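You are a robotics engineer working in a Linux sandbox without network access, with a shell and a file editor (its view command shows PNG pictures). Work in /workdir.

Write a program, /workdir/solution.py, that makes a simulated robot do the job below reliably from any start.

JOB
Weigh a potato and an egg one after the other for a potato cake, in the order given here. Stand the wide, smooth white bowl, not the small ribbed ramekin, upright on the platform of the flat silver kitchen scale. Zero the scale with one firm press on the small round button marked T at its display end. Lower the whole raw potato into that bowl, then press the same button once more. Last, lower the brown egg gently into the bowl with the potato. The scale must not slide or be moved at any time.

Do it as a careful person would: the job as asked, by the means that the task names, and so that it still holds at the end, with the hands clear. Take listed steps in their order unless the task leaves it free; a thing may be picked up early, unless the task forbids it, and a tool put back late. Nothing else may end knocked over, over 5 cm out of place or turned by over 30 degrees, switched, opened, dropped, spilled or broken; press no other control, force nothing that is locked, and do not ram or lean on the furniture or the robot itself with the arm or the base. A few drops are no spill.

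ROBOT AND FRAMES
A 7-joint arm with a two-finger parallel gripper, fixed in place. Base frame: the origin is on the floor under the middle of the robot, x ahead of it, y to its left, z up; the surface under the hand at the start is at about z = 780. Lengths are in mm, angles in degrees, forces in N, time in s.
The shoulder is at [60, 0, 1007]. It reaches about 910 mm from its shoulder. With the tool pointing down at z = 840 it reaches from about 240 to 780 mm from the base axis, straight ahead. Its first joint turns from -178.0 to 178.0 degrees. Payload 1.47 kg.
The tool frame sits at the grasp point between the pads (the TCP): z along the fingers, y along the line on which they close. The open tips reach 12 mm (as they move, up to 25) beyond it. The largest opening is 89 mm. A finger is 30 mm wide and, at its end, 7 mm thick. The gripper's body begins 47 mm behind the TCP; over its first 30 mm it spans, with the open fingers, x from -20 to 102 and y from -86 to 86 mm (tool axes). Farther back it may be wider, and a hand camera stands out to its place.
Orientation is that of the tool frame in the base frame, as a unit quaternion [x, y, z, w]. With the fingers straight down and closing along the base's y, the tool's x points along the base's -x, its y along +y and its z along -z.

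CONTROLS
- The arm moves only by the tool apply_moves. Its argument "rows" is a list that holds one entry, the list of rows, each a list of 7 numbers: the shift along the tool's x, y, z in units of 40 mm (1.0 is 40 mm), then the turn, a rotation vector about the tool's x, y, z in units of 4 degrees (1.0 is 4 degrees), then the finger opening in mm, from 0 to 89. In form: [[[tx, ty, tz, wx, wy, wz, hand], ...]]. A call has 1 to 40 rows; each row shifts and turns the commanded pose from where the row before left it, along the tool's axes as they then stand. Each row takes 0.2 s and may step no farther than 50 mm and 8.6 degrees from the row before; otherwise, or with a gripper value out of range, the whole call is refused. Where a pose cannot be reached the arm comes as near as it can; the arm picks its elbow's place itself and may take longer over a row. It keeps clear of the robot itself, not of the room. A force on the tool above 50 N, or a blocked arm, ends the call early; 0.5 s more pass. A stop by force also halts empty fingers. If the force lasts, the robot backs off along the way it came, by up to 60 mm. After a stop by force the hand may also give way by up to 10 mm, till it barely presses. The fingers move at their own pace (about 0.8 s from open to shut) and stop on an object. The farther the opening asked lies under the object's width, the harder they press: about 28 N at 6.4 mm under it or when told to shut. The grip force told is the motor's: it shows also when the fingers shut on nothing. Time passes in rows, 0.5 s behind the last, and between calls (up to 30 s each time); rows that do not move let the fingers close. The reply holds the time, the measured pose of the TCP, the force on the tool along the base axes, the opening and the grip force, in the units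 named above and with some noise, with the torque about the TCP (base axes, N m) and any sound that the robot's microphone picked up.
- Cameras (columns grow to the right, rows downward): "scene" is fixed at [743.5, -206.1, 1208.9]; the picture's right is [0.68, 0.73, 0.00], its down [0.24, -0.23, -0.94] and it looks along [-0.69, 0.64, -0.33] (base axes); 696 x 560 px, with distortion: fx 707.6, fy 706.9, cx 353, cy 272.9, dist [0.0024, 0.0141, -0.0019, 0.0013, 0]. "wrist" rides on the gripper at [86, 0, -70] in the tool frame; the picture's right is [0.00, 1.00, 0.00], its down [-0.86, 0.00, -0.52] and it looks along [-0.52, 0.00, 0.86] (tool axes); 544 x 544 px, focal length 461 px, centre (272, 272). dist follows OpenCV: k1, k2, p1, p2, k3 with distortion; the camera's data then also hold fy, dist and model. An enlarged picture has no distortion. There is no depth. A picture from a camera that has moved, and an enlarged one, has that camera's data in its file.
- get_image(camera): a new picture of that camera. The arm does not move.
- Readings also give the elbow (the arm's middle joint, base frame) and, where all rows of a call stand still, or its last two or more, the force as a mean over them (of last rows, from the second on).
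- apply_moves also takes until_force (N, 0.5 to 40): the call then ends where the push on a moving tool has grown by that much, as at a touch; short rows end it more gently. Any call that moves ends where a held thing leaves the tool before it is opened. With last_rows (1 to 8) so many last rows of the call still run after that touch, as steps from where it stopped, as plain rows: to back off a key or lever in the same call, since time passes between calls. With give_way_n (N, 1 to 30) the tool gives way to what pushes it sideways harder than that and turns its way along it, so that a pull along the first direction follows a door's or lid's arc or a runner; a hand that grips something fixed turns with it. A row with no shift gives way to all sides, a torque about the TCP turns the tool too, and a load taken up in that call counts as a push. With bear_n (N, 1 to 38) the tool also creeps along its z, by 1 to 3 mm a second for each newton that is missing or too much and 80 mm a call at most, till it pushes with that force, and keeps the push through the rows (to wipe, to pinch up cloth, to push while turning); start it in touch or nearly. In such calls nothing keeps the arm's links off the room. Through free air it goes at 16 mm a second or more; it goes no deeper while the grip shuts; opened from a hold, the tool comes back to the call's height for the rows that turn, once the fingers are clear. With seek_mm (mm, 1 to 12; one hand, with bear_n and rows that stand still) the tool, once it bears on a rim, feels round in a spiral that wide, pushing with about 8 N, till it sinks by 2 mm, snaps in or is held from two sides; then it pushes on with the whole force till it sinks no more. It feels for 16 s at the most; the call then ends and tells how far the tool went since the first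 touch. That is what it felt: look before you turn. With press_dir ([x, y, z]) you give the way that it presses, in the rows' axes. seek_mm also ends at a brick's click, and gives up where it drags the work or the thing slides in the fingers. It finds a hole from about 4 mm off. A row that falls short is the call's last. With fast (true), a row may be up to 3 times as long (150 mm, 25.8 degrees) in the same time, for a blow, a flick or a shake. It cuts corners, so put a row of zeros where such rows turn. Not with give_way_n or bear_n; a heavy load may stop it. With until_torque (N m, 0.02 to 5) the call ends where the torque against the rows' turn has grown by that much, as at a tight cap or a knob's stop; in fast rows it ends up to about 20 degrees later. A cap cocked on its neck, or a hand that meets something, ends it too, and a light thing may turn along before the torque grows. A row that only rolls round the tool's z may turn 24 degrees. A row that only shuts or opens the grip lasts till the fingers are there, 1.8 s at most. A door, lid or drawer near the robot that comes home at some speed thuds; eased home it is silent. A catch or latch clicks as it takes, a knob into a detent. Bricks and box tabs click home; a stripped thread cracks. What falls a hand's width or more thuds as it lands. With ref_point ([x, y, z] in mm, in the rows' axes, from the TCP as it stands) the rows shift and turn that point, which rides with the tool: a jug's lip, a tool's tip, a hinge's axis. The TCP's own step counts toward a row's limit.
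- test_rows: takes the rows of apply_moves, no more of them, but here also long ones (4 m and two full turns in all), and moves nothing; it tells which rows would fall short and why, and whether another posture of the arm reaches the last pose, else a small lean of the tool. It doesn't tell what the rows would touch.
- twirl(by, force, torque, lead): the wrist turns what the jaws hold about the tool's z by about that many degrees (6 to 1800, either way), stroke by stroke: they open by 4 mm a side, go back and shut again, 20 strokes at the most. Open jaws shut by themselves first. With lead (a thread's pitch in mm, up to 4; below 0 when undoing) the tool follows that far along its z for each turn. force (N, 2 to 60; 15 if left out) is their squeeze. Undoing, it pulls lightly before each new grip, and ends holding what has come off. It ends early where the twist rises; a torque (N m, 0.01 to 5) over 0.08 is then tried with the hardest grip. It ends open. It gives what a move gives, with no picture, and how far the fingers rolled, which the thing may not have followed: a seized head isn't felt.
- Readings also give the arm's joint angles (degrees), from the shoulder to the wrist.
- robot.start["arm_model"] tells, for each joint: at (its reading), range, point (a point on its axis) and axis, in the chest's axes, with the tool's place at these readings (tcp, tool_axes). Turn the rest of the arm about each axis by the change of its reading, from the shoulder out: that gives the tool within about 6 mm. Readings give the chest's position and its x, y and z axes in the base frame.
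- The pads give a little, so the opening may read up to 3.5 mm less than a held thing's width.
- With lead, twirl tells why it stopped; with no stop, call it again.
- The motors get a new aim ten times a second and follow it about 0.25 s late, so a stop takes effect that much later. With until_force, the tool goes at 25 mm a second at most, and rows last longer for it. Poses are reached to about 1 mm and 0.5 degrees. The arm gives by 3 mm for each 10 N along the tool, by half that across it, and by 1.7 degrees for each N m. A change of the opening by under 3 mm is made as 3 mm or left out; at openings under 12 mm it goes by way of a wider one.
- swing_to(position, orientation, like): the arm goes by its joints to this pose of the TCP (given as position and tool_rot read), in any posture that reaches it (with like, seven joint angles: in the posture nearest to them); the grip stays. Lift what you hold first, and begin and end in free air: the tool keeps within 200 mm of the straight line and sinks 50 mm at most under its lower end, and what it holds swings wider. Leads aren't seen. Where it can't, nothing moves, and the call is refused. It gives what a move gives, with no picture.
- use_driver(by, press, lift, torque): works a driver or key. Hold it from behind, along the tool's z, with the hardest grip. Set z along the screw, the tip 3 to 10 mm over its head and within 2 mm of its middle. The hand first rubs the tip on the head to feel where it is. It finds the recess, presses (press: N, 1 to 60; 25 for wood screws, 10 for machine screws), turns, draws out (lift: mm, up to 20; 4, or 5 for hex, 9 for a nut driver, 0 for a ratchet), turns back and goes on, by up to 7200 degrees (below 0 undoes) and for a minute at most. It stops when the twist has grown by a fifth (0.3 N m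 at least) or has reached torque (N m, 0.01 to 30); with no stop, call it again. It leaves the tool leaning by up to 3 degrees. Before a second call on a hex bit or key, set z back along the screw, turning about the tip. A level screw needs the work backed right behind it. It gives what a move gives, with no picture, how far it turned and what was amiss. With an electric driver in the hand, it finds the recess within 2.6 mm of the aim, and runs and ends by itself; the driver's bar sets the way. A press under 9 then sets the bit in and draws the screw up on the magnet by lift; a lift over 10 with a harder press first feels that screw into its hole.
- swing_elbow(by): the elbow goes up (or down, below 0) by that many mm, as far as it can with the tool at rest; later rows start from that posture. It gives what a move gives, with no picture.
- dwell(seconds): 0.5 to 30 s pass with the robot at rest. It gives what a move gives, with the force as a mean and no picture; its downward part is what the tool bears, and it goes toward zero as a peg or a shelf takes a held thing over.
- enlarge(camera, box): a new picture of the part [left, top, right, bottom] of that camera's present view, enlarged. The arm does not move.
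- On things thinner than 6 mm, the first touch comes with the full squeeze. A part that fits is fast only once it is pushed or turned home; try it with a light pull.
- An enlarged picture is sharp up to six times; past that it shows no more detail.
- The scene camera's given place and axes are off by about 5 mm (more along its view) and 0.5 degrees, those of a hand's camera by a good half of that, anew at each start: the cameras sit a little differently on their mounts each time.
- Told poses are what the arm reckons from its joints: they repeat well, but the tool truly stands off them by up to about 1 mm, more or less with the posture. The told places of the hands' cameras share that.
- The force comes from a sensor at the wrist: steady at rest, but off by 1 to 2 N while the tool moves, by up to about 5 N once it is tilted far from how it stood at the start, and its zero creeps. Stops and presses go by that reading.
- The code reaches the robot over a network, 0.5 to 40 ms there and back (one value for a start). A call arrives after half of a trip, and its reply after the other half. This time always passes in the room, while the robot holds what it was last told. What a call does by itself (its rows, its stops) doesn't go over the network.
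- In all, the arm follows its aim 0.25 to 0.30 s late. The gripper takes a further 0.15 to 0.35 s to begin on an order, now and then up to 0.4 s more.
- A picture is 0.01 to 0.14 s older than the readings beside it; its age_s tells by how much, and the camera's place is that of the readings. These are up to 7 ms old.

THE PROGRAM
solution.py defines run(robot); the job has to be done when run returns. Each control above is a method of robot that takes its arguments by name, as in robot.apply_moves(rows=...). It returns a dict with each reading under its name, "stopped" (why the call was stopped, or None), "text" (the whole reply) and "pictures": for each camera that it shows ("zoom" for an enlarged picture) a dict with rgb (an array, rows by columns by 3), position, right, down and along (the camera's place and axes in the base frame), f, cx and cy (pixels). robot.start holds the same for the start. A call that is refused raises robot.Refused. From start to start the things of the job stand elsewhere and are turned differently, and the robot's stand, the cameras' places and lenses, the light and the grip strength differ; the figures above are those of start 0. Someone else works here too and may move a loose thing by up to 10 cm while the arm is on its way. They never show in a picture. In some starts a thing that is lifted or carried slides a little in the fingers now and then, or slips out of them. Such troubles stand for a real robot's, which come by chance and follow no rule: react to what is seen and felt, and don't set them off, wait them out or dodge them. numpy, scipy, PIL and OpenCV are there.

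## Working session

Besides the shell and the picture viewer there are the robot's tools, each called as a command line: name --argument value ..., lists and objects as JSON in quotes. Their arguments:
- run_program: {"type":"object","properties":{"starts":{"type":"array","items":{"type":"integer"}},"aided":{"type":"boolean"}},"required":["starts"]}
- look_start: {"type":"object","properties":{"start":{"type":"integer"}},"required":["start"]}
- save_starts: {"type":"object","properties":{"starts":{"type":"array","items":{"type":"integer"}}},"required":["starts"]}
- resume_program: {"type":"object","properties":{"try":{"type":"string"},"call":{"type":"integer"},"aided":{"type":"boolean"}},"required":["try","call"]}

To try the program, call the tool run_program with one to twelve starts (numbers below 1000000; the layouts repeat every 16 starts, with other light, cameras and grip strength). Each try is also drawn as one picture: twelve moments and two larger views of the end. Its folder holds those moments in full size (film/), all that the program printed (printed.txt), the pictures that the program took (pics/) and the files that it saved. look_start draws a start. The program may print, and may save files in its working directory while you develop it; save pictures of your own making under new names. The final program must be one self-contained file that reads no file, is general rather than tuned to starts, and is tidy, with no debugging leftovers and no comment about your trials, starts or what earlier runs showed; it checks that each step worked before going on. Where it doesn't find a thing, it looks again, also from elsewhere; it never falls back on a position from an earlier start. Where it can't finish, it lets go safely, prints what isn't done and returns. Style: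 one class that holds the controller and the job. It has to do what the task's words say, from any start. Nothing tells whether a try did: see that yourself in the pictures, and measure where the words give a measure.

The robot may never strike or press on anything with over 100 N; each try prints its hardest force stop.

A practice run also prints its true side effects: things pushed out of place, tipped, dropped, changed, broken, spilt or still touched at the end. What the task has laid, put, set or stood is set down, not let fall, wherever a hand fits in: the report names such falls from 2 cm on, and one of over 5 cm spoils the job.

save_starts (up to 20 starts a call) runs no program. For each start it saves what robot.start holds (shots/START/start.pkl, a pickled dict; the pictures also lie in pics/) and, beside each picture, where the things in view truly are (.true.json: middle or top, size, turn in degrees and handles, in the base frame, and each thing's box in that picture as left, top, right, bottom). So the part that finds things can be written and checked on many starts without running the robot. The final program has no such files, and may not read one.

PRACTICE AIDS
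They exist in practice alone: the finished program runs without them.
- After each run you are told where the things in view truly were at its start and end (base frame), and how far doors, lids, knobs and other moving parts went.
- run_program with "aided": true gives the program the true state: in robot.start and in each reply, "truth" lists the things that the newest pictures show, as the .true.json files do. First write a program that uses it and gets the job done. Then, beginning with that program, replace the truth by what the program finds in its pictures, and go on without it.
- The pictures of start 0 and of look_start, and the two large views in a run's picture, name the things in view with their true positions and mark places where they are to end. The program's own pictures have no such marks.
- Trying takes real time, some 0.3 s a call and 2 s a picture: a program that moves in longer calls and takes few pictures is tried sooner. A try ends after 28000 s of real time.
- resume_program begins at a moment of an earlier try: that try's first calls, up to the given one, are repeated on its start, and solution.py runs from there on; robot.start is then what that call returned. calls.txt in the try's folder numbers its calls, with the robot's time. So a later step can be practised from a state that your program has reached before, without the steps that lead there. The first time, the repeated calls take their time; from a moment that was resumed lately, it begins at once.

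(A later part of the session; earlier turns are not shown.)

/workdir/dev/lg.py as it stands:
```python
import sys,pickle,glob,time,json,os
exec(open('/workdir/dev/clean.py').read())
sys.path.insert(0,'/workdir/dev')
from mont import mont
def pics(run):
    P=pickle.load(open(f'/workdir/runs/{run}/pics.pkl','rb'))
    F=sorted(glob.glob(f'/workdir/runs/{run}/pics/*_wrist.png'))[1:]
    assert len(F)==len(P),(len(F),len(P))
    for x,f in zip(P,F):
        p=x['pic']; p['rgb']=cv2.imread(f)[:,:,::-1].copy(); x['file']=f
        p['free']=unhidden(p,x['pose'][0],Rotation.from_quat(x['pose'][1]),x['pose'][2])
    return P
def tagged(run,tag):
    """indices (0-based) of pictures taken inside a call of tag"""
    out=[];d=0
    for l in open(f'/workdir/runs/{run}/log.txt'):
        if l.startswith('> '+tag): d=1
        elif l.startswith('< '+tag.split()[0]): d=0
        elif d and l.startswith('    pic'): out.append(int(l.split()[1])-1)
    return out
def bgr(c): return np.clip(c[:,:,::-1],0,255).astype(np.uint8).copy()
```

```bash
cd /workdir; cat dev/debug.py; echo ------; cat runs/022_start730002/log.txt | cut -c1-220; echo -----; cat runs/022_start230/log.txt | cut -c1-220
```

```text
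# ======== practice-only logging
import pickle as _pk, time as _time, io as _io, traceback as _tb
_LOG=open('log.txt','w'); _T={}; _PICS=[]
def _p(*a): print(*a,file=_LOG,flush=True)
def _fmt(v):
    if isinstance(v,np.ndarray): return str(np.round(v,1).tolist())
    if isinstance(v,Rotation): return f'R(yaw {yaw_of(v):.0f} z {np.round(v.apply(UP),2).tolist()})'
    if isinstance(v,SimpleNamespace): return '{'+' '.join(f'{k}={_fmt(x)}' for k,x in vars(v).items())+'}'
    if isinstance(v,dict): return '<pic>'
    if isinstance(v,(tuple,list)): return '('+', '.join(map(_fmt,v))+')'
    if isinstance(v,(float,np.floating)): return f'{v:.2f}'
    return str(v)
_N={'bowl':'serving dish','scale':'kitchen scale'}
class _Robot:
    def __init__(s,r): s.r=r; s.start=r.start; s.Refused=r.Refused; s.n=0; s.note(r.start)
    def note(s,rep):
        t=rep.get('truth') or []
        if isinstance(t,dict): t=t['things']
        for x in t:
            if 'glass bowl' in x['name']: continue
            o=_T.get(x['name'])
            if o and 'centre' in x and (np.abs(np.subtract(o['centre'],x['centre'])).max()>0.5 or o.get('tilt')!=x.get('tilt')):
                _p('      TRUE',x['name'],x['centre'],x.get('yaw'),x.get('tilt'))
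            _T[x['name']]=x
    def __getattr__(s,k):
        def f(**a):
            L=getattr(s.r,k)(**a); s.n+=1
            if k in('apply_moves','dwell','swing_to','swing_elbow'):
                h=[l for l in L['text'].split('\n') if l.startswith('heard')]
                _p(f"    #{s.n} {L['time_s']:.0f}s {k[:7]} {len(a['rows'][0]) if 'rows' in a else ''}",L['position'],'F',L.get('mean force',L['contact_force']),'T',L['ft_torque'],'o',L['opening'],L['finger_force'],'j',np.round(L['joint angles']).astype(int).tolist() if k!='dwell' else '',('STOP '+L['stopped'][:150]) if L['stopped'] else '',*h)
            s.note(L); return L
        return f
def _wrap(name):
    g=getattr(Weighing,name)
    def f(s,*a,**k):
        t=_time.process_time()
        if name not in('detect','picture'): _p('>',name,_fmt(a))
        r=g(s,*a,**k)
        if name=='picture':
            _PICS.append(dict(n=s.robot.n,pic={k:v for k,v in r.items() if k not in('rgb','free')},pose=(s.position,s.rotation.as_quat(),s.now['opening']),truth=dict(_T),things=_pk.loads(_pk.dumps(s.things)))); _p('    pic',len(_PICS)); return r
        extra=''
        if name in('detect','locate'):
            x=r[0] if name=='locate' else r; tr=_T.get(_N.get(a[0],a[0]))
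            if x and tr: extra=f"err {np.round(x.at[:2]-tr['centre'][:2],1).tolist()} dz {x.at[2]-tr['centre'][2]:.0f} dyaw {(x.yaw-tr['yaw']+90)%180-90:.1f}"
        if name=='locate' and 'ramekin' in s.things and a[0]=='egg': extra+=' RAM '+_fmt(s.things['ramekin'])+str(_T.get('ramekin',{}).get('centre'))
        if name=='calibrate': extra=str(np.round(s.mount,2))
        _p('<',name,a[0] if name=='detect' else '',_fmt(r),extra,f'cpu {_time.process_time()-t:.1f}')
        return r
    setattr(Weighing,name,f)
for _n in ('picture','detect','locate','calibrate','read_display','plan_bowl_grasp','plan_food_grasp','plan_potato_place','plan_egg_place','take','still_there','set_down','press','let_go','give_up','move_food','move_bowl','weighed'):
    if hasattr(Weighing,_n): _wrap(_n)
_ds=digits_shown
def digits_shown(p,s):
    r=_ds(p,s); _p('< digits ',r); return r
def run(robot):
    w=Weighing(_Robot(robot))
    try: w.run()
    except Exception: _p(_tb.format_exc()); print('CRASH',_tb.format_exc()[-600:])
    _p('END',_fmt(tuple(w.things.items())))
    _pk.dump(_PICS,open('pics.pkl','wb'))
------
    #1 1s apply_m 2 [285.1, 390.0, 1080.2] F [-0.2, -0.2, 0.1] T [0.03, -0.01, 0.0] o 88.8 0.1 j [57, -6, 2, 105, 0, 81, -120] 
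    #2 4s swing_t  [285.0, 389.5, 1080.1] F [-0.4, 0.2, -0.1] T [-0.01, -0.05, -0.04] o 88.8 0.0 j [42, -29, 16, 137, 14, 41, -10] 
    #3 5s apply_m 2 [275.3, 375.1, 1166.3] F [-0.1, 0.1, 0.3] T [-0.04, 0.01, -0.01] o 88.8 0.0 j [41, -32, 14, 125, 12, 56, -9] 
    #4 6s dwell  [275.2, 375.2, 1165.5] F [-0.1, 0.19, -0.02] T [-0.02, -0.03, -0.03] o 88.8 0.1 j  
    pic 1
< detect scale {at=[296.2, 512.5, 798.0] yaw=315.00 score=0.91} err [-0.8, 3.5] dz 9 dyaw 0.0 cpu 0.3
< detect bowl None  cpu 0.0
< detect potato {at=[153.5, 598.0, 806.5] yaw=122.91 length=98.63 width=72.57 score=0.73} err [0.5, 3.0] dz 0 dyaw -8.1 cpu 0.9
< detect egg {at=[523.3, 500.1, 812.0] yaw=153.83 length=51.35 width=42.57 score=0.74} err [0.3, 2.1] dz -1 dyaw 26.8 cpu 0.7
    #6 10s apply_m 6 [451.0, 183.1, 1166.4] F [-0.2, 0.1, -0.3] T [0.0, -0.03, -0.01] o 88.8 0.1 j [21, -32, 3, 126, 2, 54, -2] 
    #7 12s dwell  [451.0, 183.1, 1166.4] F [0.0, 0.16, -0.03] T [-0.01, 0.0, 0.0] o 88.8 0.1 j  
    pic 2
< detect scale None  cpu 0.2
< detect bowl {at=[484.1, 241.4, 847.0] yaw=0.00 score=0.95} err [1.1, 4.4] dz 33 dyaw -36.0 cpu 0.0
< detect potato None  cpu 0.2
< detect egg None  cpu 0.2
> calibrate ()
> locate (scale)
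    #9 15s apply_m 8 [281.6, 477.8, 1073.9] F [-0.3, 0.1, 0.3] T [-0.03, -0.02, -0.03] o 88.8 0.1 j [41, -14, 23, 124, 9, 37, -7] 
    #10 16s dwell  [281.7, 477.8, 1074.0] F [-0.22, 0.16, 0.05] T [-0.01, -0.03, -0.03] o 88.8 0.1 j  
    pic 3
< detect scale {at=[296.2, 511.8, 798.0] yaw=315.00 score=0.97} err [-0.8, 2.8] dz 9 dyaw 0.0 cpu 0.2
< locate  ({at=[296.2, 511.8, 798.0] yaw=315.00 score=0.97}, <pic>) err [-0.8, 2.8] dz 9 dyaw 0.0 cpu 0.2
    #12 18s apply_m 1 [292.5, 491.2, 1073.5] F [-0.1, -0.2, 0.1] T [0.02, -0.01, -0.02] o 88.8 0.0 j [40, -10, 24, 122, 7, 37, -5] 
    #13 19s dwell  [292.5, 491.3, 1073.5] F [-0.03, -0.03, 0.05] T [-0.03, 0.01, -0.02] o 88.8 0.1 j  
    pic 4
    #15 20s apply_m 3 [252.5, 406.4, 1080.1] F [-0.1, 0.1, -0.2] T [-0.01, 0.01, -0.01] o 88.8 0.0 j [44, -30, 18, 137, 16, 41, -12] 
    #16 24s swing_t  [195.3, 429.0, 1080.3] F [-0.2, 0.0, 0.2] T [0.01, -0.01, 0.02] o 88.8 0.1 j [73, 12, 14, 85, -24, 106, 136] 
    #17 26s apply_m 4 [211.0, 480.8, 936.1] F [-0.1, 0.3, 0.8] T [0.01, 0.02, 0.0] o 88.8 0.0 j [73, 25, 13, 90, -26, 90, 142] 
    #18 28s apply_m 1 [212.0, 478.6, 932.5] F [-0.1, 0.1, 0.5] T [0.01, 0.03, 0.02] o 88.8 0.0 j [72, 25, 13, 91, -26, 89, 143] 
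    #19 29s dwell  [211.9, 478.7, 932.6] F [-0.14, 0.11, 0.25] T [0.01, 0.02, 0.02] o 88.8 0.1 j  
    pic 5
    #21 30s apply_m 4 [195.4, 430.2, 1079.4] F [-0.3, 0.2, 0.0] T [-0.02, -0.04, 0.02] o 88.8 0.2 j [73, 12, 14, 85, -24, 106, 136] 
    #22 34s swing_t  [238.0, 413.0, 1079.7] F [-0.1, 0.3, 0.5] T [-0.08, 0.01, -0.04] o 88.8 0.0 j [50, -29, 15, 137, 12, 41, -9] 
    #23 35s apply_m 4 [251.5, 449.5, 934.7] F [0.0, 0.1, 0.0] T [-0.01, 0.0, -0.01] o 88.8 0.0 j [49, -9, 19, 146, 12, 12, -9] 
    #24 36s apply_m 1 [254.1, 449.4, 935.0] F [-0.4, -0.1, -0.1] T [0.01, -0.04, -0.04] o 88.8 0.1 j [47, -9, 20, 146, 10, 12, -7] 
    #25 37s dwell  [254.2, 449.3, 934.9] F [-0.13, 0.04, 0.12] T [-0.02, -0.03, -0.03] o 88.8 0.0 j  
    pic 6
    #27 38s apply_m 4 [238.1, 412.2, 1078.8] F [-0.3, 0.0, -0.2] T [0.01, -0.03, -0.03] o 88.8 0.1 j [49, -29, 15, 137, 13, 40, -9] 
    #28 42s swing_t  [249.7, 408.0, 1079.4] F [-0.4, -0.1, -0.4] T [-0.02, -0.02, -0.01] o 88.8 0.1 j [25, 14, 33, 86, 16, 103, -130] 
    #29 44s apply_m 4 [272.4, 457.1, 936.6] F [-0.2, 0.0, -0.3] T [-0.02, -0.01, -0.01] o 88.8 0.0 j [29, 28, 32, 91, 10, 85, -130] 
    #30 44s apply_m 1 [271.6, 455.3, 933.7] F [0.0, 0.2, 0.0] T [-0.04, -0.01, 0.01] o 88.8 0.1 j [29, 28, 32, 91, 10, 85, -131] 
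    #31 45s dwell  [271.8, 455.3, 933.9] F [-0.07, 0.03, 0.01] T [-0.02, 0.01, -0.01] o 88.8 0.1 j  
    pic 7
< calibrate  None [ 0.01  0.25  0.08 -0.08  0.22 -0.09] cpu 0.6
> locate (scale)
    #33 48s apply_m 4 [248.7, 409.4, 1078.2] F [-0.1, 0.0, -0.2] T [-0.01, -0.02, -0.02] o 88.8 0.1 j [23, 14, 35, 86, 16, 103, -129] 
    #34 51s swing_t  [248.2, 409.2, 1080.2] F [0.2, 0.1, -0.1] T [0.0, 0.04, 0.0] o 88.8 0.0 j [46, -29, 17, 137, 14, 41, -11] 
    #35 52s apply_m 2 [281.2, 476.8, 1074.3] F [0.0, 0.0, -0.1] T [0.01, 0.02, -0.01] o 88.8 0.0 j [42, -14, 21, 125, 9, 37, -7] 
    #36 53s dwell  [281.1, 476.9, 1074.2] F [-0.07, 0.15, 0.0] T [-0.03, 0.01, -0.02] o 88.8 0.0 j  
    pic 8
< detect scale {at=[297.0, 510.2, 798.0] yaw=315.00 score=0.97} err [0.0, 1.2] dz 9 dyaw 0.0 cpu 0.2
< locate  ({at=[297.0, 510.2, 798.0] yaw=315.00 score=0.97}, <pic>) err [0.0, 1.2] dz 9 dyaw 0.0 cpu 0.2
> locate (bowl)
    #38 56s apply_m 7 [449.4, 222.6, 1072.6] F [0.1, 0.2, -0.1] T [-0.02, 0.03, -0.01] o 88.8 0.1 j [23, -28, 6, 138, 4, 38, -3] 
    #39 57s dwell  [449.4, 222.7, 1072.6] F [-0.03, 0.14, 0.21] T [-0.01, 0.04, -0.01] o 88.8 0.0 j  
    pic 9
< detect bowl {at=[483.8, 239.1, 847.0] yaw=0.00 score=0.95} err [0.8, 2.1] dz 33 dyaw -36.0 cpu 0.0
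< locate  ({at=[483.8, 239.1, 847.0] yaw=0.00 score=0.95}, <pic>) err [0.8, 2.1] dz 33 dyaw -36.0 cpu 0.0
> move_bowl ({at=[483.8, 239.1, 847.0] yaw=0.00 score=0.95}, [310.8, 528.2, 865.0])
> plan_bowl_grasp ({at=[483.8, 239.1, 847.0] yaw=0.00 score=0.95}, [310.8, 528.2, 865.0])
< plan_bowl_grasp  ([436.3, 185.1, 845.0], R(yaw -221 z [0.19, 0.22, -0.96]))  cpu 0.0
> take (bowl, [436.3, 185.1, 845.0], R(yaw -221 z [0.19, 0.22, -0.96]), 40, 0)
    #41 60s apply_m 1 [451.5, 222.8, 1080.7] F [-0.3, 0.1, 0.1] T [0.0, -0.01, -0.01] o 39.9 0.1 j [23, -28, 6, 137, 4, 40, -3] 
    #42 62s swing_t  [465.7, 194.7, 1080.0] F [-0.1, 0.0, 0.0] T [-0.01, 0.0, 0.0] o 39.9 0.0 j [24, -18, -2, 122, 8, 61, 61] 
    #43 63s apply_m 4 [429.0, 177.4, 935.2] F [0.1, 0.0, 0.4] T [0.0, 0.02, 0.01] o 39.9 0.1 j [24, -19, -1, 147, 11, 38, 56] 
    #44 66s apply_m 12 [429.4, 178.2, 878.0] F [-0.1, 0.1, 0.2] T [-0.01, 0.0, 0.0] o 39.9 0.1 j [26, -12, -2, 151, 16, 26, 52] 
    #45 67s dwell  [429.4, 178.2, 878.2] F [-0.09, -0.08, 0.19] T [0.01, -0.02, 0.0] o 39.9 0.1 j  
    #46 68s apply_m 1 [429.2, 178.3, 876.9] F [-0.2, 0.2, 0.1] T [-0.01, -0.01, -0.01] o 39.9 0.0 j [26, -12, -2, 151, 16, 26, 52] 
    #47 69s dwell  [429.9, 177.6, 876.9] F [-0.04, -0.11, 0.12] T [0.03, 0.02, 0.0] o 39.9 0.0 j  
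> still_there (bowl, {at=[483.8, 239.1, 847.0] yaw=0.00 score=0.95})
    #48 70s dwell  [429.8, 177.6, 876.9] F [-0.04, -0.1, 0.15] T [0.07, 0.02, 0.01] o 39.9 0.1 j  
    pic 10
< still_there  True  cpu 0.0
    #50 71s dwell  [429.8, 177.6, 876.9] F [-0.05, -0.09, 0.15] T [0.01, 0.07, 0.01] o 39.9 0.0 j  
    #51 74s apply_m 12 [432.6, 181.5, 861.5] F [0.3, 0.0, 0.2] T [0.0, 0.06, 0.01] o 39.9 0.0 j [26, -9, -2, 151, 17, 22, 51] 
    #52 77s apply_m 12 [436.1, 185.0, 845.4] F [0.2, -0.1, 0.3] T [0.02, 0.04, 0.01] o 39.9 0.1 j [27, -5, -2, 151, 19, 19, 49] 
    #53 78s dwell  [436.1, 184.9, 845.5] F [-0.07, 0.0, 0.28] T [0.0, 0.01, 0.0] o 39.9 0.1 j  
    #54 79s apply_m 1 [436.6, 185.4, 845.0] F [-0.33, -0.53, 0.3] T [-0.02, 0.05, -0.05] o 12.0 28.2 j [27, -5, -2, 151, 19, 20, 50] 
      TRUE serving dish [485.0, 240.0, 815.0] 37.0 1
    #55 80s dwell  [436.6, 185.5, 845.0] F [-0.38, -0.98, 0.25] T [0.03, -0.02, -0.05] o 12.0 28.3 j  
    #56 82s apply_m 5 [436.4, 185.0, 860.9] F [0.0, 0.0, -3.3] T [-0.17, 0.17, -0.01] o 12.0 27.7 j [26, -8, -1, 150, 16, 23, 52] 
      TRUE serving dish [485.0, 239.0, 828.0] 37.0 3
    #57 83s dwell  [436.0, 184.8, 860.2] F [-0.06, 0.02, -3.21] T [-0.21, 0.14, -0.01] o 12.0 28.3 j  
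      TRUE serving dish [485.0, 239.0, 828.0] 37.0 2
< take  3.36  cpu 0.1
    #58 84s apply_m 3 [436.3, 185.0, 889.9] F [0.0, -0.2, -3.1] T [-0.14, 0.18, 0.0] o 12.0 28.6 j [25, -12, -1, 149, 14, 29, 54] 
      TRUE serving dish [485.0, 239.0, 858.0] 37.0 2
    #59 92s apply_m 34 [265.3, 474.4, 890.2] F [-0.1, -0.2, -2.9] T [-0.15, 0.15, 0.0] o 12.0 28.2 j [36, 6, 32, 129, -17, 30, 122] 
      TRUE serving dish [314.0, 529.0, 858.0] 37.0 2
    #60 93s swing_e  [265.3, 474.4, 890.4] F [-0.2, -0.1, -3.0] T [-0.18, 0.15, 0.0] o 12.0 27.6 j [36, 6, 32, 129, -17, 30, 122] 
    #61 94s dwell  [265.3, 474.4, 890.4] F [-0.08, -0.03, -2.95] T [-0.17, 0.16, -0.01] o 12.0 27.9 j  
    #62 94s apply_m 1 [262.2, 474.1, 890.1] F [0.2, -0.1, -3.0] T [-0.16, 0.21, 0.01] o 12.0 28.0 j [36, 6, 32, 130, -17, 30, 123] 
      TRUE serving dish [311.0, 528.0, 858.0] 37.0 2
    #63 96s dwell  [262.5, 474.0, 890.0] F [0.13, -0.05, -2.97] T [-0.18, 0.23, 0.02] o 12.0 28.0 j  
    #64 96s apply_m 1 [263.4, 474.6, 890.1] F [-0.2, 0.1, -2.9] T [-0.2, 0.15, -0.01] o 12.0 27.9 j [36, 6, 32, 130, -17, 30, 122] 
      TRUE serving dish [312.0, 529.0, 858.0] 37.0 2
    #65 97s dwell  [263.3, 474.6, 890.0] F [-0.03, 0.02, -3.0] T [-0.21, 0.15, -0.02] o 12.0 27.5 j  
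> set_down (863.00, 3.36)
    #66 99s dwell  [263.3, 474.6, 890.1] F [-0.03, 0.0, -2.98] T [-0.21, 0.19, 0.0] o 12.0 27.7 j  
    #67 106s apply_m 35 [262.2, 472.7, 863.3] F [-0.7, -0.5, -1.2] T [-0.08, 0.03, -0.03] o 12.0 28.0 j [38, 9, 30, 132, -23, 25, 127] STOP stopped in row 35: the force on the tool changed by as much as was asked; the co
      TRUE serving dish [311.0, 527.0, 833.0] 37.0 1
    #68 107s dwell  [262.3, 472.8, 863.7] F [-0.06, -0.02, -1.61] T [-0.03, 0.0, -0.01] o 12.0 27.3 j  
    #69 108s apply_m 1 [262.3, 472.8, 863.5] F [-0.3, -0.3, -1.0] T [0.0, 0.0, -0.01] o 12.0 28.0 j [38, 9, 30, 131, -23, 26, 127] 
    #70 109s dwell  [262.3, 472.8, 863.4] F [-0.32, -0.27, -0.71] T [0.02, -0.02, 0.0] o 12.0 28.0 j  
    #71 110s apply_m 1 [262.3, 472.8, 863.3] F [-0.3, -0.6, -0.1] T [0.03, 0.01, 0.0] o 12.0 27.9 j [38, 9, 30, 132, -23, 25, 127] 
    #72 111s dwell  [262.3, 472.8, 863.3] F [-0.46, -0.47, -0.25] T [0.03, -0.03, 0.0] o 12.0 27.8 j  
    #73 112s apply_m 1 [262.3, 472.8, 862.8] F [-0.4, -0.3, 0.7] T [0.07, -0.08, -0.02] o 12.0 28.1 j [38, 9, 30, 132, -23, 25, 128] 
      TRUE serving dish [311.0, 528.0, 833.0] 37.0 1
    #74 112s dwell  [262.2, 472.8, 862.6] F [-0.29, -0.28, 0.83] T [0.13, -0.1, -0.01] o 12.0 27.7 j  
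      TRUE serving dish [311.0, 528.0, 832.0] 37.0 1
< set_down  True  cpu 0.0
> let_go (24)
    #75 114s apply_m 1 [262.3, 473.0, 861.7] F [-0.18, -0.12, 0.49] T [0.02, 0.01, 0.02] o 36.3 0.1 j [38, 10, 30, 131, -23, 26, 128] 
      TRUE serving dish [311.0, 527.0, 832.0] 37.0 0
    #76 115s dwell  [262.3, 473.0, 861.8] F [-0.11, 0.06, 0.15] T [-0.01, 0.02, 0.01] o 36.3 0.0 j  
    #77 117s apply_m 8 [255.2, 464.1, 899.5] F [-0.1, 0.2, 0.1] T [-0.04, 0.01, -0.01] o 36.3 0.0 j [36, 2, 32, 132, -14, 30, 121] 
    #78 118s apply_m 2 [254.7, 464.0, 934.4] F [0.2, -0.2, 0.0] T [0.03, 0.05, 0.02] o 36.3 0.0 j [36, -2, 32, 130, -8, 36, 116] 
< let_go  None  cpu 0.0
< move_bowl  None  cpu 0.2
> locate (scale)
    #79 119s apply_m 4 [234.7, 414.1, 1080.1] F [0.1, -0.3, -0.3] T [0.03, 0.01, 0.0] o 88.5 0.0 j [38, -21, 27, 122, 6, 60, 104] 
    #80 122s swing_t  [249.9, 408.3, 1080.2] F [-0.1, 0.0, 0.0] T [0.0, 0.01, -0.01] o 88.5 0.0 j [50, -29, 13, 137, 11, 41, -8] 
    #81 123s apply_m 2 [280.4, 475.9, 1072.8] F [0.1, 0.4, 0.0] T [-0.06, 0.03, -0.02] o 88.5 0.1 j [47, -13, 16, 125, 8, 37, -6] 
    #82 124s dwell  [280.3, 475.6, 1073.3] F [-0.13, 0.05, 0.03] T [-0.01, 0.02, -0.01] o 88.5 0.0 j  
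    pic 11
< detect scale {at=[297.0, 510.4, 798.0] yaw=315.00 score=0.86} err [-0.0, 1.4] dz 9 dyaw 0.0 cpu 0.2
< truncated lines 191-756 >
< detect egg {at=[451.9, 428.2, 812.0] yaw=140.22 length=47.80 width=41.82 score=0.74} err [-0.1, 1.2] dz -1 dyaw 13.2 cpu 0.9
< locate  ({at=[451.9, 428.2, 812.0] yaw=140.22 length=47.80 width=41.82 score=0.74}, <pic>) err [-0.1, 1.2] dz -1 dyaw 13.2 RAM {at=[439.0, 438.8, 825.0] yaw=0.00 score=0.94}[438.0, 439.0, 803.0] cpu 1.0
> move_food (egg, {at=[451.9, 428.2, 812.0] yaw=140.22 length=47.80 width=41.82 score=0.74})
> plan_food_grasp (egg, {at=[451.9, 428.2, 812.0] yaw=140.22 length=47.80 width=41.82 score=0.74})
< plan_food_grasp  ([442.0, 436.5, 824.7], R(yaw 320 z [0.0, 0.0, -1.0]), 47.32, 41.82)  cpu 1.8
> plan_egg_place ({at=[451.9, 428.2, 812.0] yaw=140.22 length=47.80 width=41.82 score=0.74}, [442.0, 436.5, 824.7], R(yaw 320 z [0.0, 0.0, -1.0]))
< plan_egg_place  ([281.6, 457.8, 870.9], R(yaw 0 z [-0.41, 0.0, -0.91]))  cpu 2.1
> take (egg, [442.0, 436.5, 824.7], R(yaw 320 z [0.0, 0.0, -1.0]), 47.32, 37.32)
    #181 295s apply_m 4 [362.4, 332.2, 1078.7] F [0.4, -0.4, -0.6] T [0.08, -0.01, 0.05] o 47.3 0.1 j [32, -29, 14, 137, 11, 40, -8] 
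    #182 297s swing_t  [353.4, 341.6, 1079.8] F [0.3, 0.0, -0.3] T [0.0, 0.04, -0.01] o 47.3 0.0 j [50, -6, -1, 105, 0, 81, -91] 
    #183 300s apply_m 5 [438.3, 438.7, 935.9] F [0.3, 0.1, -0.1] T [-0.02, 0.04, -0.01] o 47.3 0.1 j [52, 22, -3, 93, 1, 65, -92] 
    #184 303s apply_m 14 [437.0, 439.6, 869.8] F [0.0, 0.0, 0.1] T [-0.01, 0.0, 0.0] o 47.3 0.1 j [51, 27, -2, 98, 1, 56, -92] 
    #185 304s dwell  [437.0, 439.6, 870.3] F [0.04, -0.06, 0.11] T [0.0, 0.0, 0.0] o 47.3 0.0 j  
    #186 306s apply_m 1 [437.8, 439.5, 869.2] F [0.2, -0.2, 0.0] T [0.03, 0.03, -0.01] o 47.3 0.0 j [51, 26, -2, 98, 1, 55, -92] 
    #187 307s dwell  [437.8, 439.6, 869.4] F [0.3, -0.13, 0.04] T [0.02, 0.03, -0.01] o 47.3 0.0 j  
    #188 307s apply_m 1 [438.7, 439.8, 870.5] F [-0.1, 0.1, 0.1] T [-0.02, -0.01, -0.01] o 47.3 0.1 j [51, 27, -2, 98, 1, 56, -91] 
    #189 308s dwell  [438.8, 439.7, 870.5] F [0.09, 0.13, 0.11] T [-0.02, 0.02, -0.01] o 47.3 0.1 j  
    #190 309s apply_m 1 [438.0, 439.9, 870.8] F [0.0, 0.0, -0.2] T [0.0, 0.0, -0.01] o 47.3 0.0 j [51, 26, -2, 98, 1, 56, -92] 
> still_there (egg, {at=[451.9, 428.2, 812.0] yaw=140.22 length=47.80 width=41.82 score=0.74})
    #191 310s dwell  [438.1, 439.9, 870.8] F [0.02, 0.05, -0.09] T [0.0, 0.0, -0.01] o 47.3 0.1 j  
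    pic 23
< still_there  True  cpu 0.4
    #193 312s dwell  [438.1, 439.9, 870.8] F [0.04, 0.05, -0.11] T [-0.01, 0.01, -0.01] o 47.3 0.1 j  
    #194 316s apply_m 21 [437.7, 440.5, 841.5] F [0.0, 0.0, 0.1] T [0.01, 0.0, 0.0] o 47.3 0.2 j [51, 29, -2, 100, 1, 52, -92] 
    #195 319s apply_m 12 [442.3, 436.1, 825.7] F [0.3, 1.3, 1.2] T [-0.01, 0.02, 0.0] o 46.8 0.1 j [50, 30, -1, 100, 1, 49, -92] 
      TRUE egg [453.0, 427.0, 813.0] -53.0 39
      TRUE ramekin [439.0, 438.0, 803.0] -45.0 0
    #196 320s dwell  [442.4, 436.1, 824.8] F [-0.2, 0.38, 1.38] T [-0.03, 0.03, -0.03] o 46.8 0.1 j  
    #197 322s apply_m 1 [442.5, 435.9, 824.9] F [0.1, 0.17, 0.51] T [-0.02, 0.02, 0.0] o 41.2 9.5 j [50, 30, -1, 100, 1, 49, -92] 
    #198 323s dwell  [442.4, 436.0, 824.9] F [0.21, -0.17, 0.14] T [-0.02, 0.01, 0.0] o 41.2 9.5 j  
    #199 324s apply_m 5 [442.6, 436.0, 839.9] F [0.2, 0.0, -0.7] T [0.01, 0.03, -0.01] o 41.2 9.6 j [50, 29, -1, 100, 1, 51, -92] 
      TRUE egg [453.0, 427.0, 829.0] -54.0 39
    #200 326s dwell  [442.5, 435.9, 839.5] F [0.22, 0.02, -0.77] T [0.01, 0.03, -0.01] o 41.2 9.6 j  
      TRUE egg [453.0, 427.0, 828.0] -54.0 39
< take  0.66  cpu 0.5
    #201 328s apply_m 7 [441.9, 436.9, 923.8] F [0.4, 0.0, -0.7] T [0.0, 0.06, -0.01] o 41.2 9.3 j [49, 24, 0, 93, 0, 64, -92] 
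      TRUE egg [452.0, 428.0, 912.0] -54.0 39
    #202 331s apply_m 12 [281.7, 457.8, 924.0] F [-0.5, 0.5, -0.6] T [-0.08, -0.05, 0.01] o 41.2 9.6 j [47, 20, 10, 98, 17, 76, -129] 
      TRUE egg [289.0, 457.0, 908.0] -24.0 63
    #203 332s dwell  [281.7, 457.8, 923.8] F [-0.47, 0.47, -0.74] T [-0.09, -0.05, 0.01] o 41.2 9.2 j  
    #204 333s apply_m 5 [281.4, 457.7, 895.2] F [-0.5, 0.3, -0.4] T [-0.06, -0.06, 0.0] o 41.2 9.5 j [47, 22, 10, 102, 17, 71, -131] 
      TRUE egg [289.0, 457.0, 879.0] -23.0 62
> set_down (870.92, 0.66)
    #205 334s dwell  [281.5, 457.7, 895.5] F [-0.5, 0.25, -0.49] T [-0.05, -0.06, -0.01] o 41.2 9.2 j  
      TRUE egg [290.0, 457.0, 880.0] -23.0 62
    #206 338s apply_m 32 [282.1, 457.7, 882.3] F [-0.6, 0.3, -0.4] T [-0.07, -0.09, 0.0] o 41.2 9.1 j [47, 22, 11, 102, 17, 70, -131] STOP stopped in row 17: the force on the tool changed by as much as was asked; the com
      TRUE serving dish [242.0, 457.0, 832.0] -63.0 0
      TRUE potato [235.0, 460.0, 833.0] -107.0 6
      TRUE egg [290.0, 457.0, 867.0] -20.0 57
    #207 340s dwell  [281.7, 457.9, 882.4] F [-0.6, 0.36, -0.39] T [-0.07, -0.08, 0.0] o 41.2 9.4 j  
      TRUE egg [289.0, 458.0, 867.0] -20.0 57
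    #208 340s apply_m 1 [282.5, 458.0, 882.2] F [-1.1, 0.4, -0.3] T [-0.1, -0.08, 0.01] o 41.2 9.1 j [46, 23, 11, 102, 17, 70, -131] 
      TRUE egg [290.0, 458.0, 867.0] -20.0 57
    #209 341s dwell  [282.4, 458.0, 882.1] F [-0.84, 0.4, -0.33] T [-0.07, -0.09, 0.0] o 41.2 9.9 j  
    #210 342s apply_m 1 [281.9, 458.2, 881.7] F [-1.6, 0.2, 0.6] T [-0.06, -0.12, -0.01] o 41.2 9.2 j [47, 23, 11, 102, 17, 69, -131] 
      TRUE egg [290.0, 458.0, 866.0] -20.0 57
    #211 343s dwell  [281.9, 458.1, 881.6] F [-1.89, 0.39, 0.56] T [-0.07, -0.1, 0.0] o 41.2 9.2 j  
    #212 344s apply_m 1 [281.9, 458.1, 881.5] F [-1.4, 0.4, 0.0] T [-0.06, -0.09, 0.0] o 41.2 9.1 j [47, 23, 11, 102, 17, 69, -131] 
    #213 345s dwell  [281.9, 458.0, 881.5] F [-1.1, 0.19, -0.09] T [-0.06, -0.09, 0.0] o 41.2 9.1 j  
    #214 346s apply_m 1 [280.9, 458.2, 881.0] F [-0.3, 0.3, -0.4] T [-0.07, -0.03, 0.0] o 41.2 9.2 j [47, 22, 11, 102, 17, 69, -131] 
      TRUE egg [289.0, 458.0, 866.0] -20.0 57
    #215 347s dwell  [281.0, 458.1, 881.0] F [-0.31, 0.35, -0.48] T [-0.07, -0.03, 0.01] o 41.2 9.3 j  
    #216 348s apply_m 1 [281.0, 458.2, 881.0] F [-0.3, 0.4, -0.5] T [-0.08, -0.04, 0.01] o 41.2 9.8 j [47, 22, 11, 102, 17, 69, -131] 
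    #217 348s dwell  [281.0, 458.2, 881.0] F [-0.3, 0.37, -0.49] T [-0.08, -0.04, 0.01] o 41.2 9.4 j  
    #218 349s apply_m 1 [280.9, 457.8, 880.0] F [-0.5, 0.4, -0.3] T [-0.08, -0.07, 0.01] o 41.2 9.3 j [47, 23, 11, 103, 17, 69, -131] 
      TRUE egg [289.0, 458.0, 864.0] -20.0 57
    #219 350s dwell  [280.9, 457.9, 880.2] F [-0.49, 0.36, -0.3] T [-0.08, -0.08, 0.01] o 41.2 9.3 j  
    #220 351s apply_m 1 [280.9, 457.9, 880.2] F [-0.6, 0.4, -0.2] T [-0.08, -0.08, 0.01] o 41.2 8.7 j [47, 23, 11, 103, 17, 69, -131] 
    #221 352s dwell  [280.9, 457.9, 880.2] F [-0.48, 0.35, -0.3] T [-0.07, -0.07, 0.0] o 41.2 9.3 j  
    #222 353s apply_m 1 [280.9, 457.9, 878.8] F [-0.5, 0.7, -0.6] T [-0.12, -0.05, 0.03] o 41.2 9.3 j [47, 23, 11, 103, 17, 69, -131] 
      TRUE egg [289.0, 458.0, 863.0] -20.0 57
    #223 354s dwell  [280.9, 458.0, 879.0] F [-0.46, 0.65, -0.45] T [-0.11, -0.06, 0.02] o 41.2 9.2 j  
    #224 355s apply_m 1 [281.0, 458.2, 878.0] F [-2.0, 0.2, 0.2] T [-0.09, -0.1, 0.01] o 41.2 9.4 j [47, 23, 11, 103, 17, 69, -131] 
      TRUE egg [289.0, 458.0, 863.0] -19.0 56
    #225 356s dwell  [281.3, 458.2, 877.7] F [-2.46, 0.36, 0.11] T [-0.08, -0.08, 0.01] o 41.2 10.0 j  
      TRUE potato [236.0, 460.0, 833.0] -107.0 6
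      TRUE egg [289.0, 458.0, 862.0] -19.0 56
    #226 357s apply_m 1 [281.1, 457.8, 878.3] F [-0.5, 0.6, -0.6] T [-0.1, -0.05, 0.02] o 41.2 9.0 j [46, 23, 11, 103, 17, 69, -131] 
      TRUE egg [289.0, 457.0, 863.0] -19.0 56
    #227 358s dwell  [280.5, 457.8, 878.2] F [-0.47, 0.55, -0.59] T [-0.1, -0.03, 0.02] o 41.2 9.1 j  
      TRUE egg [288.0, 457.0, 863.0] -19.0 56
    #228 358s apply_m 1 [280.5, 457.8, 878.2] F [-0.4, 0.6, -0.6] T [-0.1, -0.05, 0.02] o 41.2 9.8 j [47, 23, 11, 103, 17, 69, -131] 
    #229 359s dwell  [280.5, 457.8, 878.2] F [-0.45, 0.53, -0.58] T [-0.09, -0.03, 0.02] o 41.2 9.5 j  
    #230 360s apply_m 1 [280.6, 457.5, 876.9] F [-0.5, 0.4, -0.5] T [-0.07, -0.06, 0.01] o 41.2 9.4 j [47, 23, 11, 103, 17, 69, -131] 
      TRUE egg [288.0, 457.0, 861.0] -19.0 56
    #231 361s dwell  [280.7, 457.6, 877.1] F [-0.41, 0.34, -0.41] T [-0.06, -0.06, 0.01] o 41.2 9.3 j  
      TRUE egg [288.0, 457.0, 862.0] -19.0 56
    #232 362s apply_m 1 [280.4, 457.6, 875.8] F [-0.2, 0.5, -0.5] T [-0.08, -0.03, 0.02] o 41.2 9.3 j [47, 23, 11, 103, 17, 69, -131] 
      TRUE egg [288.0, 457.0, 860.0] -19.0 56
    #233 363s dwell  [280.5, 457.7, 876.0] F [-0.3, 0.47, -0.43] T [-0.09, -0.04, 0.02] o 41.2 9.1 j  
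    #234 364s apply_m 1 [280.4, 457.6, 876.0] F [-0.3, 0.4, -0.4] T [-0.08, -0.04, 0.01] o 41.2 9.4 j [47, 23, 11, 103, 17, 69, -131] 
    #235 365s dwell  [280.4, 457.6, 876.0] F [-0.33, 0.48, -0.42] T [-0.09, -0.04, 0.02] o 41.2 9.0 j  
    #236 366s apply_m 1 [280.8, 458.0, 874.8] F [-1.9, 0.5, 0.1] T [-0.11, -0.02, 0.01] o 41.2 9.2 j [47, 23, 11, 103, 17, 68, -131] 
      TRUE egg [288.0, 458.0, 859.0] -19.0 55
    #237 367s dwell  [281.2, 457.9, 874.7] F [-1.74, 0.63, 0.02] T [-0.12, -0.03, 0.02] o 41.2 9.0 j  
      TRUE serving dish [243.0, 457.0, 832.0] -63.0 0
      TRUE egg [289.0, 458.0, 859.0] -19.0 55
    #238 368s apply_m 1 [281.0, 457.9, 874.6] F [-0.4, 0.6, -0.5] T [-0.1, -0.05, 0.02] o 41.2 9.4 j [46, 23, 11, 103, 17, 68, -131] 
    #239 368s dwell  [281.0, 458.0, 874.6] F [-0.31, 0.64, -0.5] T [-0.1, -0.04, 0.01] o 41.2 9.4 j  
    #240 369s apply_m 1 [281.0, 458.0, 874.6] F [-0.3, 0.6, -0.5] T [-0.11, -0.04, 0.02] o 41.2 9.5 j [47, 23, 11, 103, 17, 68, -131] 
    #241 370s dwell  [281.0, 458.0, 874.6] F [-0.32, 0.65, -0.5] T [-0.12, -0.02, 0.02] o 41.2 9.2 j  
    #242 371s apply_m 1 [280.6, 458.0, 873.4] F [-0.6, 0.6, -0.4] T [-0.09, -0.02, 0.02] o 41.2 9.0 j [47, 23, 11, 103, 17, 68, -131] 
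      TRUE egg [288.0, 458.0, 858.0] -19.0 55
    #243 372s dwell  [280.6, 458.0, 873.4] F [-0.78, 0.7, -0.46] T [-0.11, -0.01, 0.02] o 41.2 9.4 j  
    #244 373s apply_m 1 [281.0, 459.0, 873.3] F [-0.5, -0.1, 0.0] T [-0.13, -0.03, 0.02] o 41.2 8.6 j [47, 23, 11, 103, 17, 68, -131] 
    #245 374s dwell  [281.0, 459.1, 873.3] F [-0.28, -0.01, -0.13] T [-0.11, -0.05, 0.02] o 41.2 9.3 j  
      TRUE egg [288.0, 459.0, 858.0] -19.0 55
    #246 375s apply_m 1 [281.0, 459.1, 873.3] F [0.1, 0.2, -0.3] T [-0.12, -0.05, 0.03] o 41.2 9.1 j [47, 23, 11, 103, 17, 68, -131] 
    #247 376s dwell  [281.0, 459.1, 873.3] F [0.03, 0.25, -0.17] T [-0.11, -0.06, 0.02] o 41.2 9.4 j  
    #248 376s apply_m 1 [281.0, 459.1, 873.3] F [0.0, 0.3, -0.1] T [-0.12, -0.05, 0.02] o 41.2 9.0 j [47, 23, 11, 103, 17, 68, -131] 
    #249 378s dwell  [280.9, 459.1, 873.3] F [0.07, 0.36, -0.17] T [-0.12, -0.04, 0.02] o 41.2 9.9 j  
    #250 378s apply_m 1 [281.0, 459.2, 873.3] F [-2.0, -0.1, 0.3] T [-0.12, -0.03, 0.01] o 41.2 9.1 j [47, 23, 11, 103, 17, 68, -131] 
    #251 379s dwell  [281.5, 459.4, 873.3] F [-2.2, 0.49, 0.23] T [-0.1, -0.04, 0.02] o 41.2 9.4 j  
      TRUE potato [237.0, 460.0, 833.0] -107.0 6
      TRUE egg [289.0, 459.0, 858.0] -19.0 55
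    #252 380s apply_m 1 [281.3, 459.1, 873.3] F [-1.3, 0.7, 0.0] T [-0.1, -0.03, 0.01] o 41.2 9.4 j [47, 23, 11, 103, 17, 68, -131] 
    #253 381s dwell  [281.3, 459.0, 873.3] F [-0.89, 0.57, -0.1] T [-0.1, -0.03, 0.01] o 41.2 10.2 j  
    #254 382s apply_m 1 [280.9, 458.9, 873.6] F [0.9, 0.5, 0.4] T [-0.11, -0.06, 0.02] o 41.2 9.1 j [47, 23, 11, 103, 17, 68, -131] 
    #255 383s dwell  [280.8, 458.7, 873.6] F [1.17, 0.38, 0.53] T [-0.11, -0.06, 0.02] o 41.2 9.6 j  
      TRUE potato [236.0, 460.0, 833.0] -107.0 6
      TRUE egg [288.0, 459.0, 858.0] -19.0 55
    #256 384s apply_m 1 [281.0, 458.8, 873.1] F [0.7, 0.4, 1.5] T [-0.1, -0.06, 0.02] o 41.2 9.4 j [47, 23, 11, 103, 17, 68, -131] 
      TRUE potato [237.0, 460.0, 833.0] -106.0 6
      TRUE egg [289.0, 459.0, 858.0] -19.0 55
    #257 385s dwell  [281.1, 459.0, 873.0] F [0.64, 0.67, 1.35] T [-0.08, -0.06, 0.01] o 41.2 9.4 j  
      TRUE potato [236.0, 460.0, 833.0] -106.0 6
    #258 386s apply_m 1 [281.1, 458.9, 872.9] F [0.1, 0.4, 0.2] T [-0.1, -0.06, 0.02] o 41.2 9.1 j [47, 23, 11, 103, 17, 68, -131] 
    #259 387s dwell  [281.1, 458.9, 872.8] F [-0.09, 0.25, -0.03] T [-0.11, -0.07, 0.02] o 41.2 9.1 j  
    #260 387s apply_m 1 [281.2, 459.1, 872.8] F [-0.6, 0.0, 1.8] T [-0.11, -0.07, 0.01] o 41.2 8.7 j [47, 23, 11, 103, 17, 68, -131] 
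      TRUE egg [289.0, 459.0, 857.0] -19.0 55
    #261 388s dwell  [281.2, 459.0, 872.6] F [-0.74, 0.24, 2.29] T [-0.09, -0.08, 0.01] o 41.2 8.8 j  
< set_down  True  cpu 0.1
> let_go (7)
    #262 390s apply_m 1 [281.1, 459.5, 871.9] F [-0.65, 0.37, 1.0] T [-0.09, -0.08, 0.02] o 48.4 0.1 j [47, 23, 11, 103, 17, 68, -131] 
      TRUE egg [289.0, 458.0, 857.0] -18.0 54
    #263 391s dwell  [281.2, 459.5, 872.0] F [-0.62, 0.5, 0.23] T [-0.09, -0.09, 0.01] o 48.4 0.0 j  
    #264 393s apply_m 9 [297.6, 459.4, 908.2] F [-0.4, 0.5, -0.1] T [-0.09, -0.05, 0.01] o 47.9 0.0 j [45, 23, 11, 98, 16, 74, -131] 
    #265 394s apply_m 2 [297.3, 459.1, 935.2] F [-0.1, 0.6, 0.0] T [-0.11, -0.01, 0.02] o 47.9 0.1 j [45, 21, 11, 95, 16, 78, -130] 
< let_go  None  cpu 0.0
< move_food  True  cpu 4.6
> weighed (egg)
> locate (bowl)
    #266 396s apply_m 4 [266.6, 399.6, 1079.9] F [-0.3, 0.4, 0.0] T [-0.08, -0.03, 0.01] o 88.5 0.0 j [41, 5, 12, 93, 18, 96, -127] 
    #267 399s swing_t  [227.4, 418.0, 1080.2] F [0.3, -0.2, -0.6] T [0.06, -0.01, 0.05] o 88.5 0.1 j [51, -29, 15, 137, 13, 41, -10] 
    #268 400s apply_m 1 [229.0, 422.4, 1089.9] F [0.4, -0.2, -0.4] T [0.06, 0.01, 0.06] o 88.5 0.0 j [50, -28, 15, 134, 12, 42, -9] 
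    #269 401s dwell  [229.0, 422.5, 1090.1] F [0.44, -0.15, -0.36] T [0.05, 0.01, 0.05] o 88.5 0.0 j  
    pic 24
< detect bowl {at=[245.4, 456.4, 865.0] yaw=0.00 score=0.87} err [2.4, -0.6] dz 33 dyaw 62.0 cpu 0.0
< locate  ({at=[245.4, 456.4, 865.0] yaw=0.00 score=0.87}, <pic>) err [2.4, -0.6] dz 33 dyaw 62.0 cpu 0.0
< detect egg {at=[288.5, 458.6, 852.0] yaw=178.93 length=52.65 width=40.85 score=0.59} err [-0.5, 0.6] dz -5 dyaw 16.9 cpu 0.6
> read_display (2)
    #271 402s apply_m 1 [227.3, 417.7, 1081.0] F [0.4, 0.0, -0.1] T [0.0, 0.01, 0.06] o 88.5 0.1 j [51, -29, 15, 137, 13, 41, -9] 
    #272 405s swing_t  [238.0, 413.2, 1080.5] F [-0.5, 0.5, -0.1] T [-0.1, -0.07, 0.02] o 88.5 0.0 j [42, 0, 9, 101, 29, 91, -114] 
    #273 406s apply_m 4 [212.4, 356.3, 952.9] F [-0.4, 0.7, 0.3] T [-0.12, -0.09, 0.03] o 88.5 0.1 j [41, -7, 9, 129, 31, 73, -125] 
    #274 408s dwell  [212.4, 356.5, 953.2] F [-0.54, 0.64, -0.02] T [-0.11, -0.06, 0.03] o 88.5 0.1 j  
    pic 25
< digits  2
< read_display  2  cpu 0.1
< weighed  True  cpu 0.7
    #276 409s apply_m 2 [212.7, 356.2, 1013.6] F [-0.8, 0.5, 0.1] T [-0.09, -0.11, 0.0] o 88.5 0.0 j [41, -10, 9, 123, 30, 82, -121] 
END ((scale, {at=[227.4, 438.9, 798.0] yaw=315.00 score=0.84}), (potato, {at=[235.2, 459.4, 832.5] yaw=65.80 length=95.22 width=67.11 score=0.75}), (ramekin, {at=[439.0, 438.8, 825.0] yaw=0.00 score=0.94}), (egg, {at=[28
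```

```bash
cd /workdir; cat /tmp/d4.py; echo ----; cat /tmp/d5.py; echo ----; cat dev/sum.py; python3 dev/sum.py 022 | cut -c1-250
```

```text
# display crops from an unaided run: every wrist picture in which the panel is found at the true place
exec(open('/workdir/dev/lg.py').read())
import re
rows=[]
for d in sorted(glob.glob(f'/workdir/runs/{sys.argv[1]}_*')):
    F=sorted(glob.glob(d+'/pics/*_wrist.png')); ims=[]; sc=None
    def load(f):
        j=json.load(open(f[:-4]+'.json')); p={k:np.array(j[k],float) for k in('position','right','down','along')}
        p.update(f=j['f'],cx=j['cx'],cy=j['cy'],rgb=cv2.imread(f)[:,:,::-1].copy()); p['free']=np.ones(p['rgb'].shape[:2],np.uint8); return p
    P=[load(f) for f in F]
    C=[find_scale(p,on_plane(p,(272,272),PLATFORM),130) for p in P[2:10]]
    sc=max(C,key=lambda c:c.score)
    for i,p in enumerate(P):
        c=on_scale(sc,(15,-86),PLATFORM)
        if i>8 and abs(np.linalg.norm(c-p['position'])-260)<12 and np.linalg.norm(project(p,c)-272)<25:
            pan=find_panel(p,sc)
            col,v=plan_view(p,on_scale(pan,DISPLAY_AT,PLATFORM),33,0.45,pan.yaw)
            im=bgr(col)[::-1][35:110].copy(); cv2.putText(im,f'{d.split("start")[-1]} {i}',(2,11),0,0.4,(0,0,255),1); ims.append(im)
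    while len(ims)<7: ims.append(ims[0]*0)
    last=[p for p in P if np.linalg.norm(project(p,on_scale(sc,BOWL_SPOT,865))-272)<25][-1]
    col,v=plan_view(last,on_scale(sc,BOWL_SPOT,850),95,1.27,sc.yaw)
    rows.append((np.hstack(ims[:7]),bgr(col)[::-1].copy()))
cv2.imwrite('/tmp/m0.png',np.vstack([r[0] for r in rows]))
B=[cv2.resize(r[1],None,fx=1.6,fy=1.6) for r in rows]; B+=[B[0]*0]*(-len(B)%6)
cv2.imwrite('/tmp/m1.png',np.vstack([np.hstack(B[i:i+6]) for i in range(0,len(B),6)]))
----
exec(open('/workdir/dev/lg.py').read())
# per run: how many close looks (hover pictures) were taken, by height of the camera
for d in sorted(glob.glob('/workdir/runs/019_*')+glob.glob('/workdir/runs/020_*')):
    F=sorted(glob.glob(d+'/pics/*_wrist.png'))
    z=[(os.path.basename(f)[:3],json.load(open(f[:-4]+'.json'))['position']) for f in F]
    print(d.split('/')[-1],len(F),[(n,np.round(p).astype(int).tolist()) for n,p in z if p[2]<1000])
----
import sys,re,glob
# compact per-run summary: python3 dev/sum.py 008
for f in sorted(glob.glob(f'/workdir/runs/{sys.argv[1]}_*/log.txt'),key=lambda f:int(re.findall(r'start(\d+)',f)[0])):
    L=open(f).read().split('\n'); out=[]
    for l in L:
        if l.startswith('< take'): out.append('take:'+l.split()[2])
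        elif l.startswith('> take'): out.append('|'+l.split()[2].strip('(,'))
        elif l.startswith('< still_there') and 'False' in l: out.append('GONE')
        elif l.startswith('< set_down'): out.append('set:'+l.split()[2][0])
        elif l.startswith('< digits'): out.append('d'+l.split()[2])
        elif l.startswith('< press'): out.append('PRESS')
        elif l.startswith('< give_up'): out.append('GIVEUP')
        elif l.startswith('< detect') and ' None' in l[:24] and any(o.startswith('|') for o in out): out.append('miss')
        elif 'heard' in l: out.append('<'+l.split('heard:')[1].strip()[:24]+'>')
        if 'STOP' in l and 'force on the tool changed' not in l: out.append('STOP['+l.split('STOP')[1][:50]+']')
    print(f.split('/')[-2],' '.join(out))
    import numpy as np
    t=open(f).read()
    J=np.array([eval(m) for m in re.findall(r' j (\[[^\]]*\])',t)])
    o=[];p=0;last=0
    for l in L:
        if l.startswith('< take') and 'None' not in l: p=1
        if l.startswith('> let_go'): p=0; o.append('|')
        m=re.search(r' o ([\d.]+) ([\d.]+)',l)
        if p and m and abs(float(m[1])-last)>.9: o.append(m[1]+'/'+m[2][:-2]); last=float(m[1])
    print('      j1',J[:,0].min(),J[:,0].max(),'j2',J[:,1].min(),J[:,1].max(),'j3',J[:,2].min(),J[:,2].max(),'j7',abs(J[:,6]).max(),' grip',*o)
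022_start1 |bowl GONE take:None |bowl take:3.50 set:T d3 <click> PRESS d1 |potato take:1.93 set:T d3 <click> PRESS d1 |egg take:0.60 set:T d2
      j1 29 91 j2 -41 52 j3 -20 39 j7 142  grip 12.8/24 | 66.1/24 | 41.2/6 |
022_start230 |bowl take:3.33 set:T d3 <click> PRESS d1 |potato take:1.97 set:T d3 <click> PRESS d1 |egg take:0.66 set:T d2
      j1 19 175 j2 -42 34 j3 -37 49 j7 145  grip 11.5/28 | 66.1/11 | 41.2/9 |
022_start231 |bowl take:3.24 set:T d3 <click> PRESS d1 |potato take:1.67 set:T d3 <click> PRESS d1 |egg take:0.53 set:T d2
      j1 -13 96 j2 -40 51 j3 -71 41 j7 152  grip 12.0/27 | 66.0/15 | 41.5/5 |
022_start1012 |bowl take:3.43 set:T d3 <click> PRESS dNone d1 |potato take:1.64 set:T dNone d3 <click> PRESS d1 |egg take:0.58 set:T miss d2
      j1 20 128 j2 -34 41 j3 -35 52 j7 147  grip 12.0/27 | 70.3/23 | 41.2/13 |
022_start1013 |bowl take:3.49 set:T d3 <click> PRESS d1 |potato take:1.67 set:T d3 <click> PRESS d1 |egg take:0.54 set:T d2
      j1 5 95 j2 -35 44 j3 -70 44 j7 151  grip 11.9/27 | 66.1/24 | 41.2/10 |
022_start730002 |bowl take:3.36 set:T d3 <click> PRESS d1 |potato take:1.88 set:T d3 <click> PRESS d1 |egg take:None |egg take:0.56 set:T d2
      j1 21 79 j2 -32 51 j3 -2 35 j7 143  grip 12.0/28 | 66.0/13 | 41.1/9 |
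```

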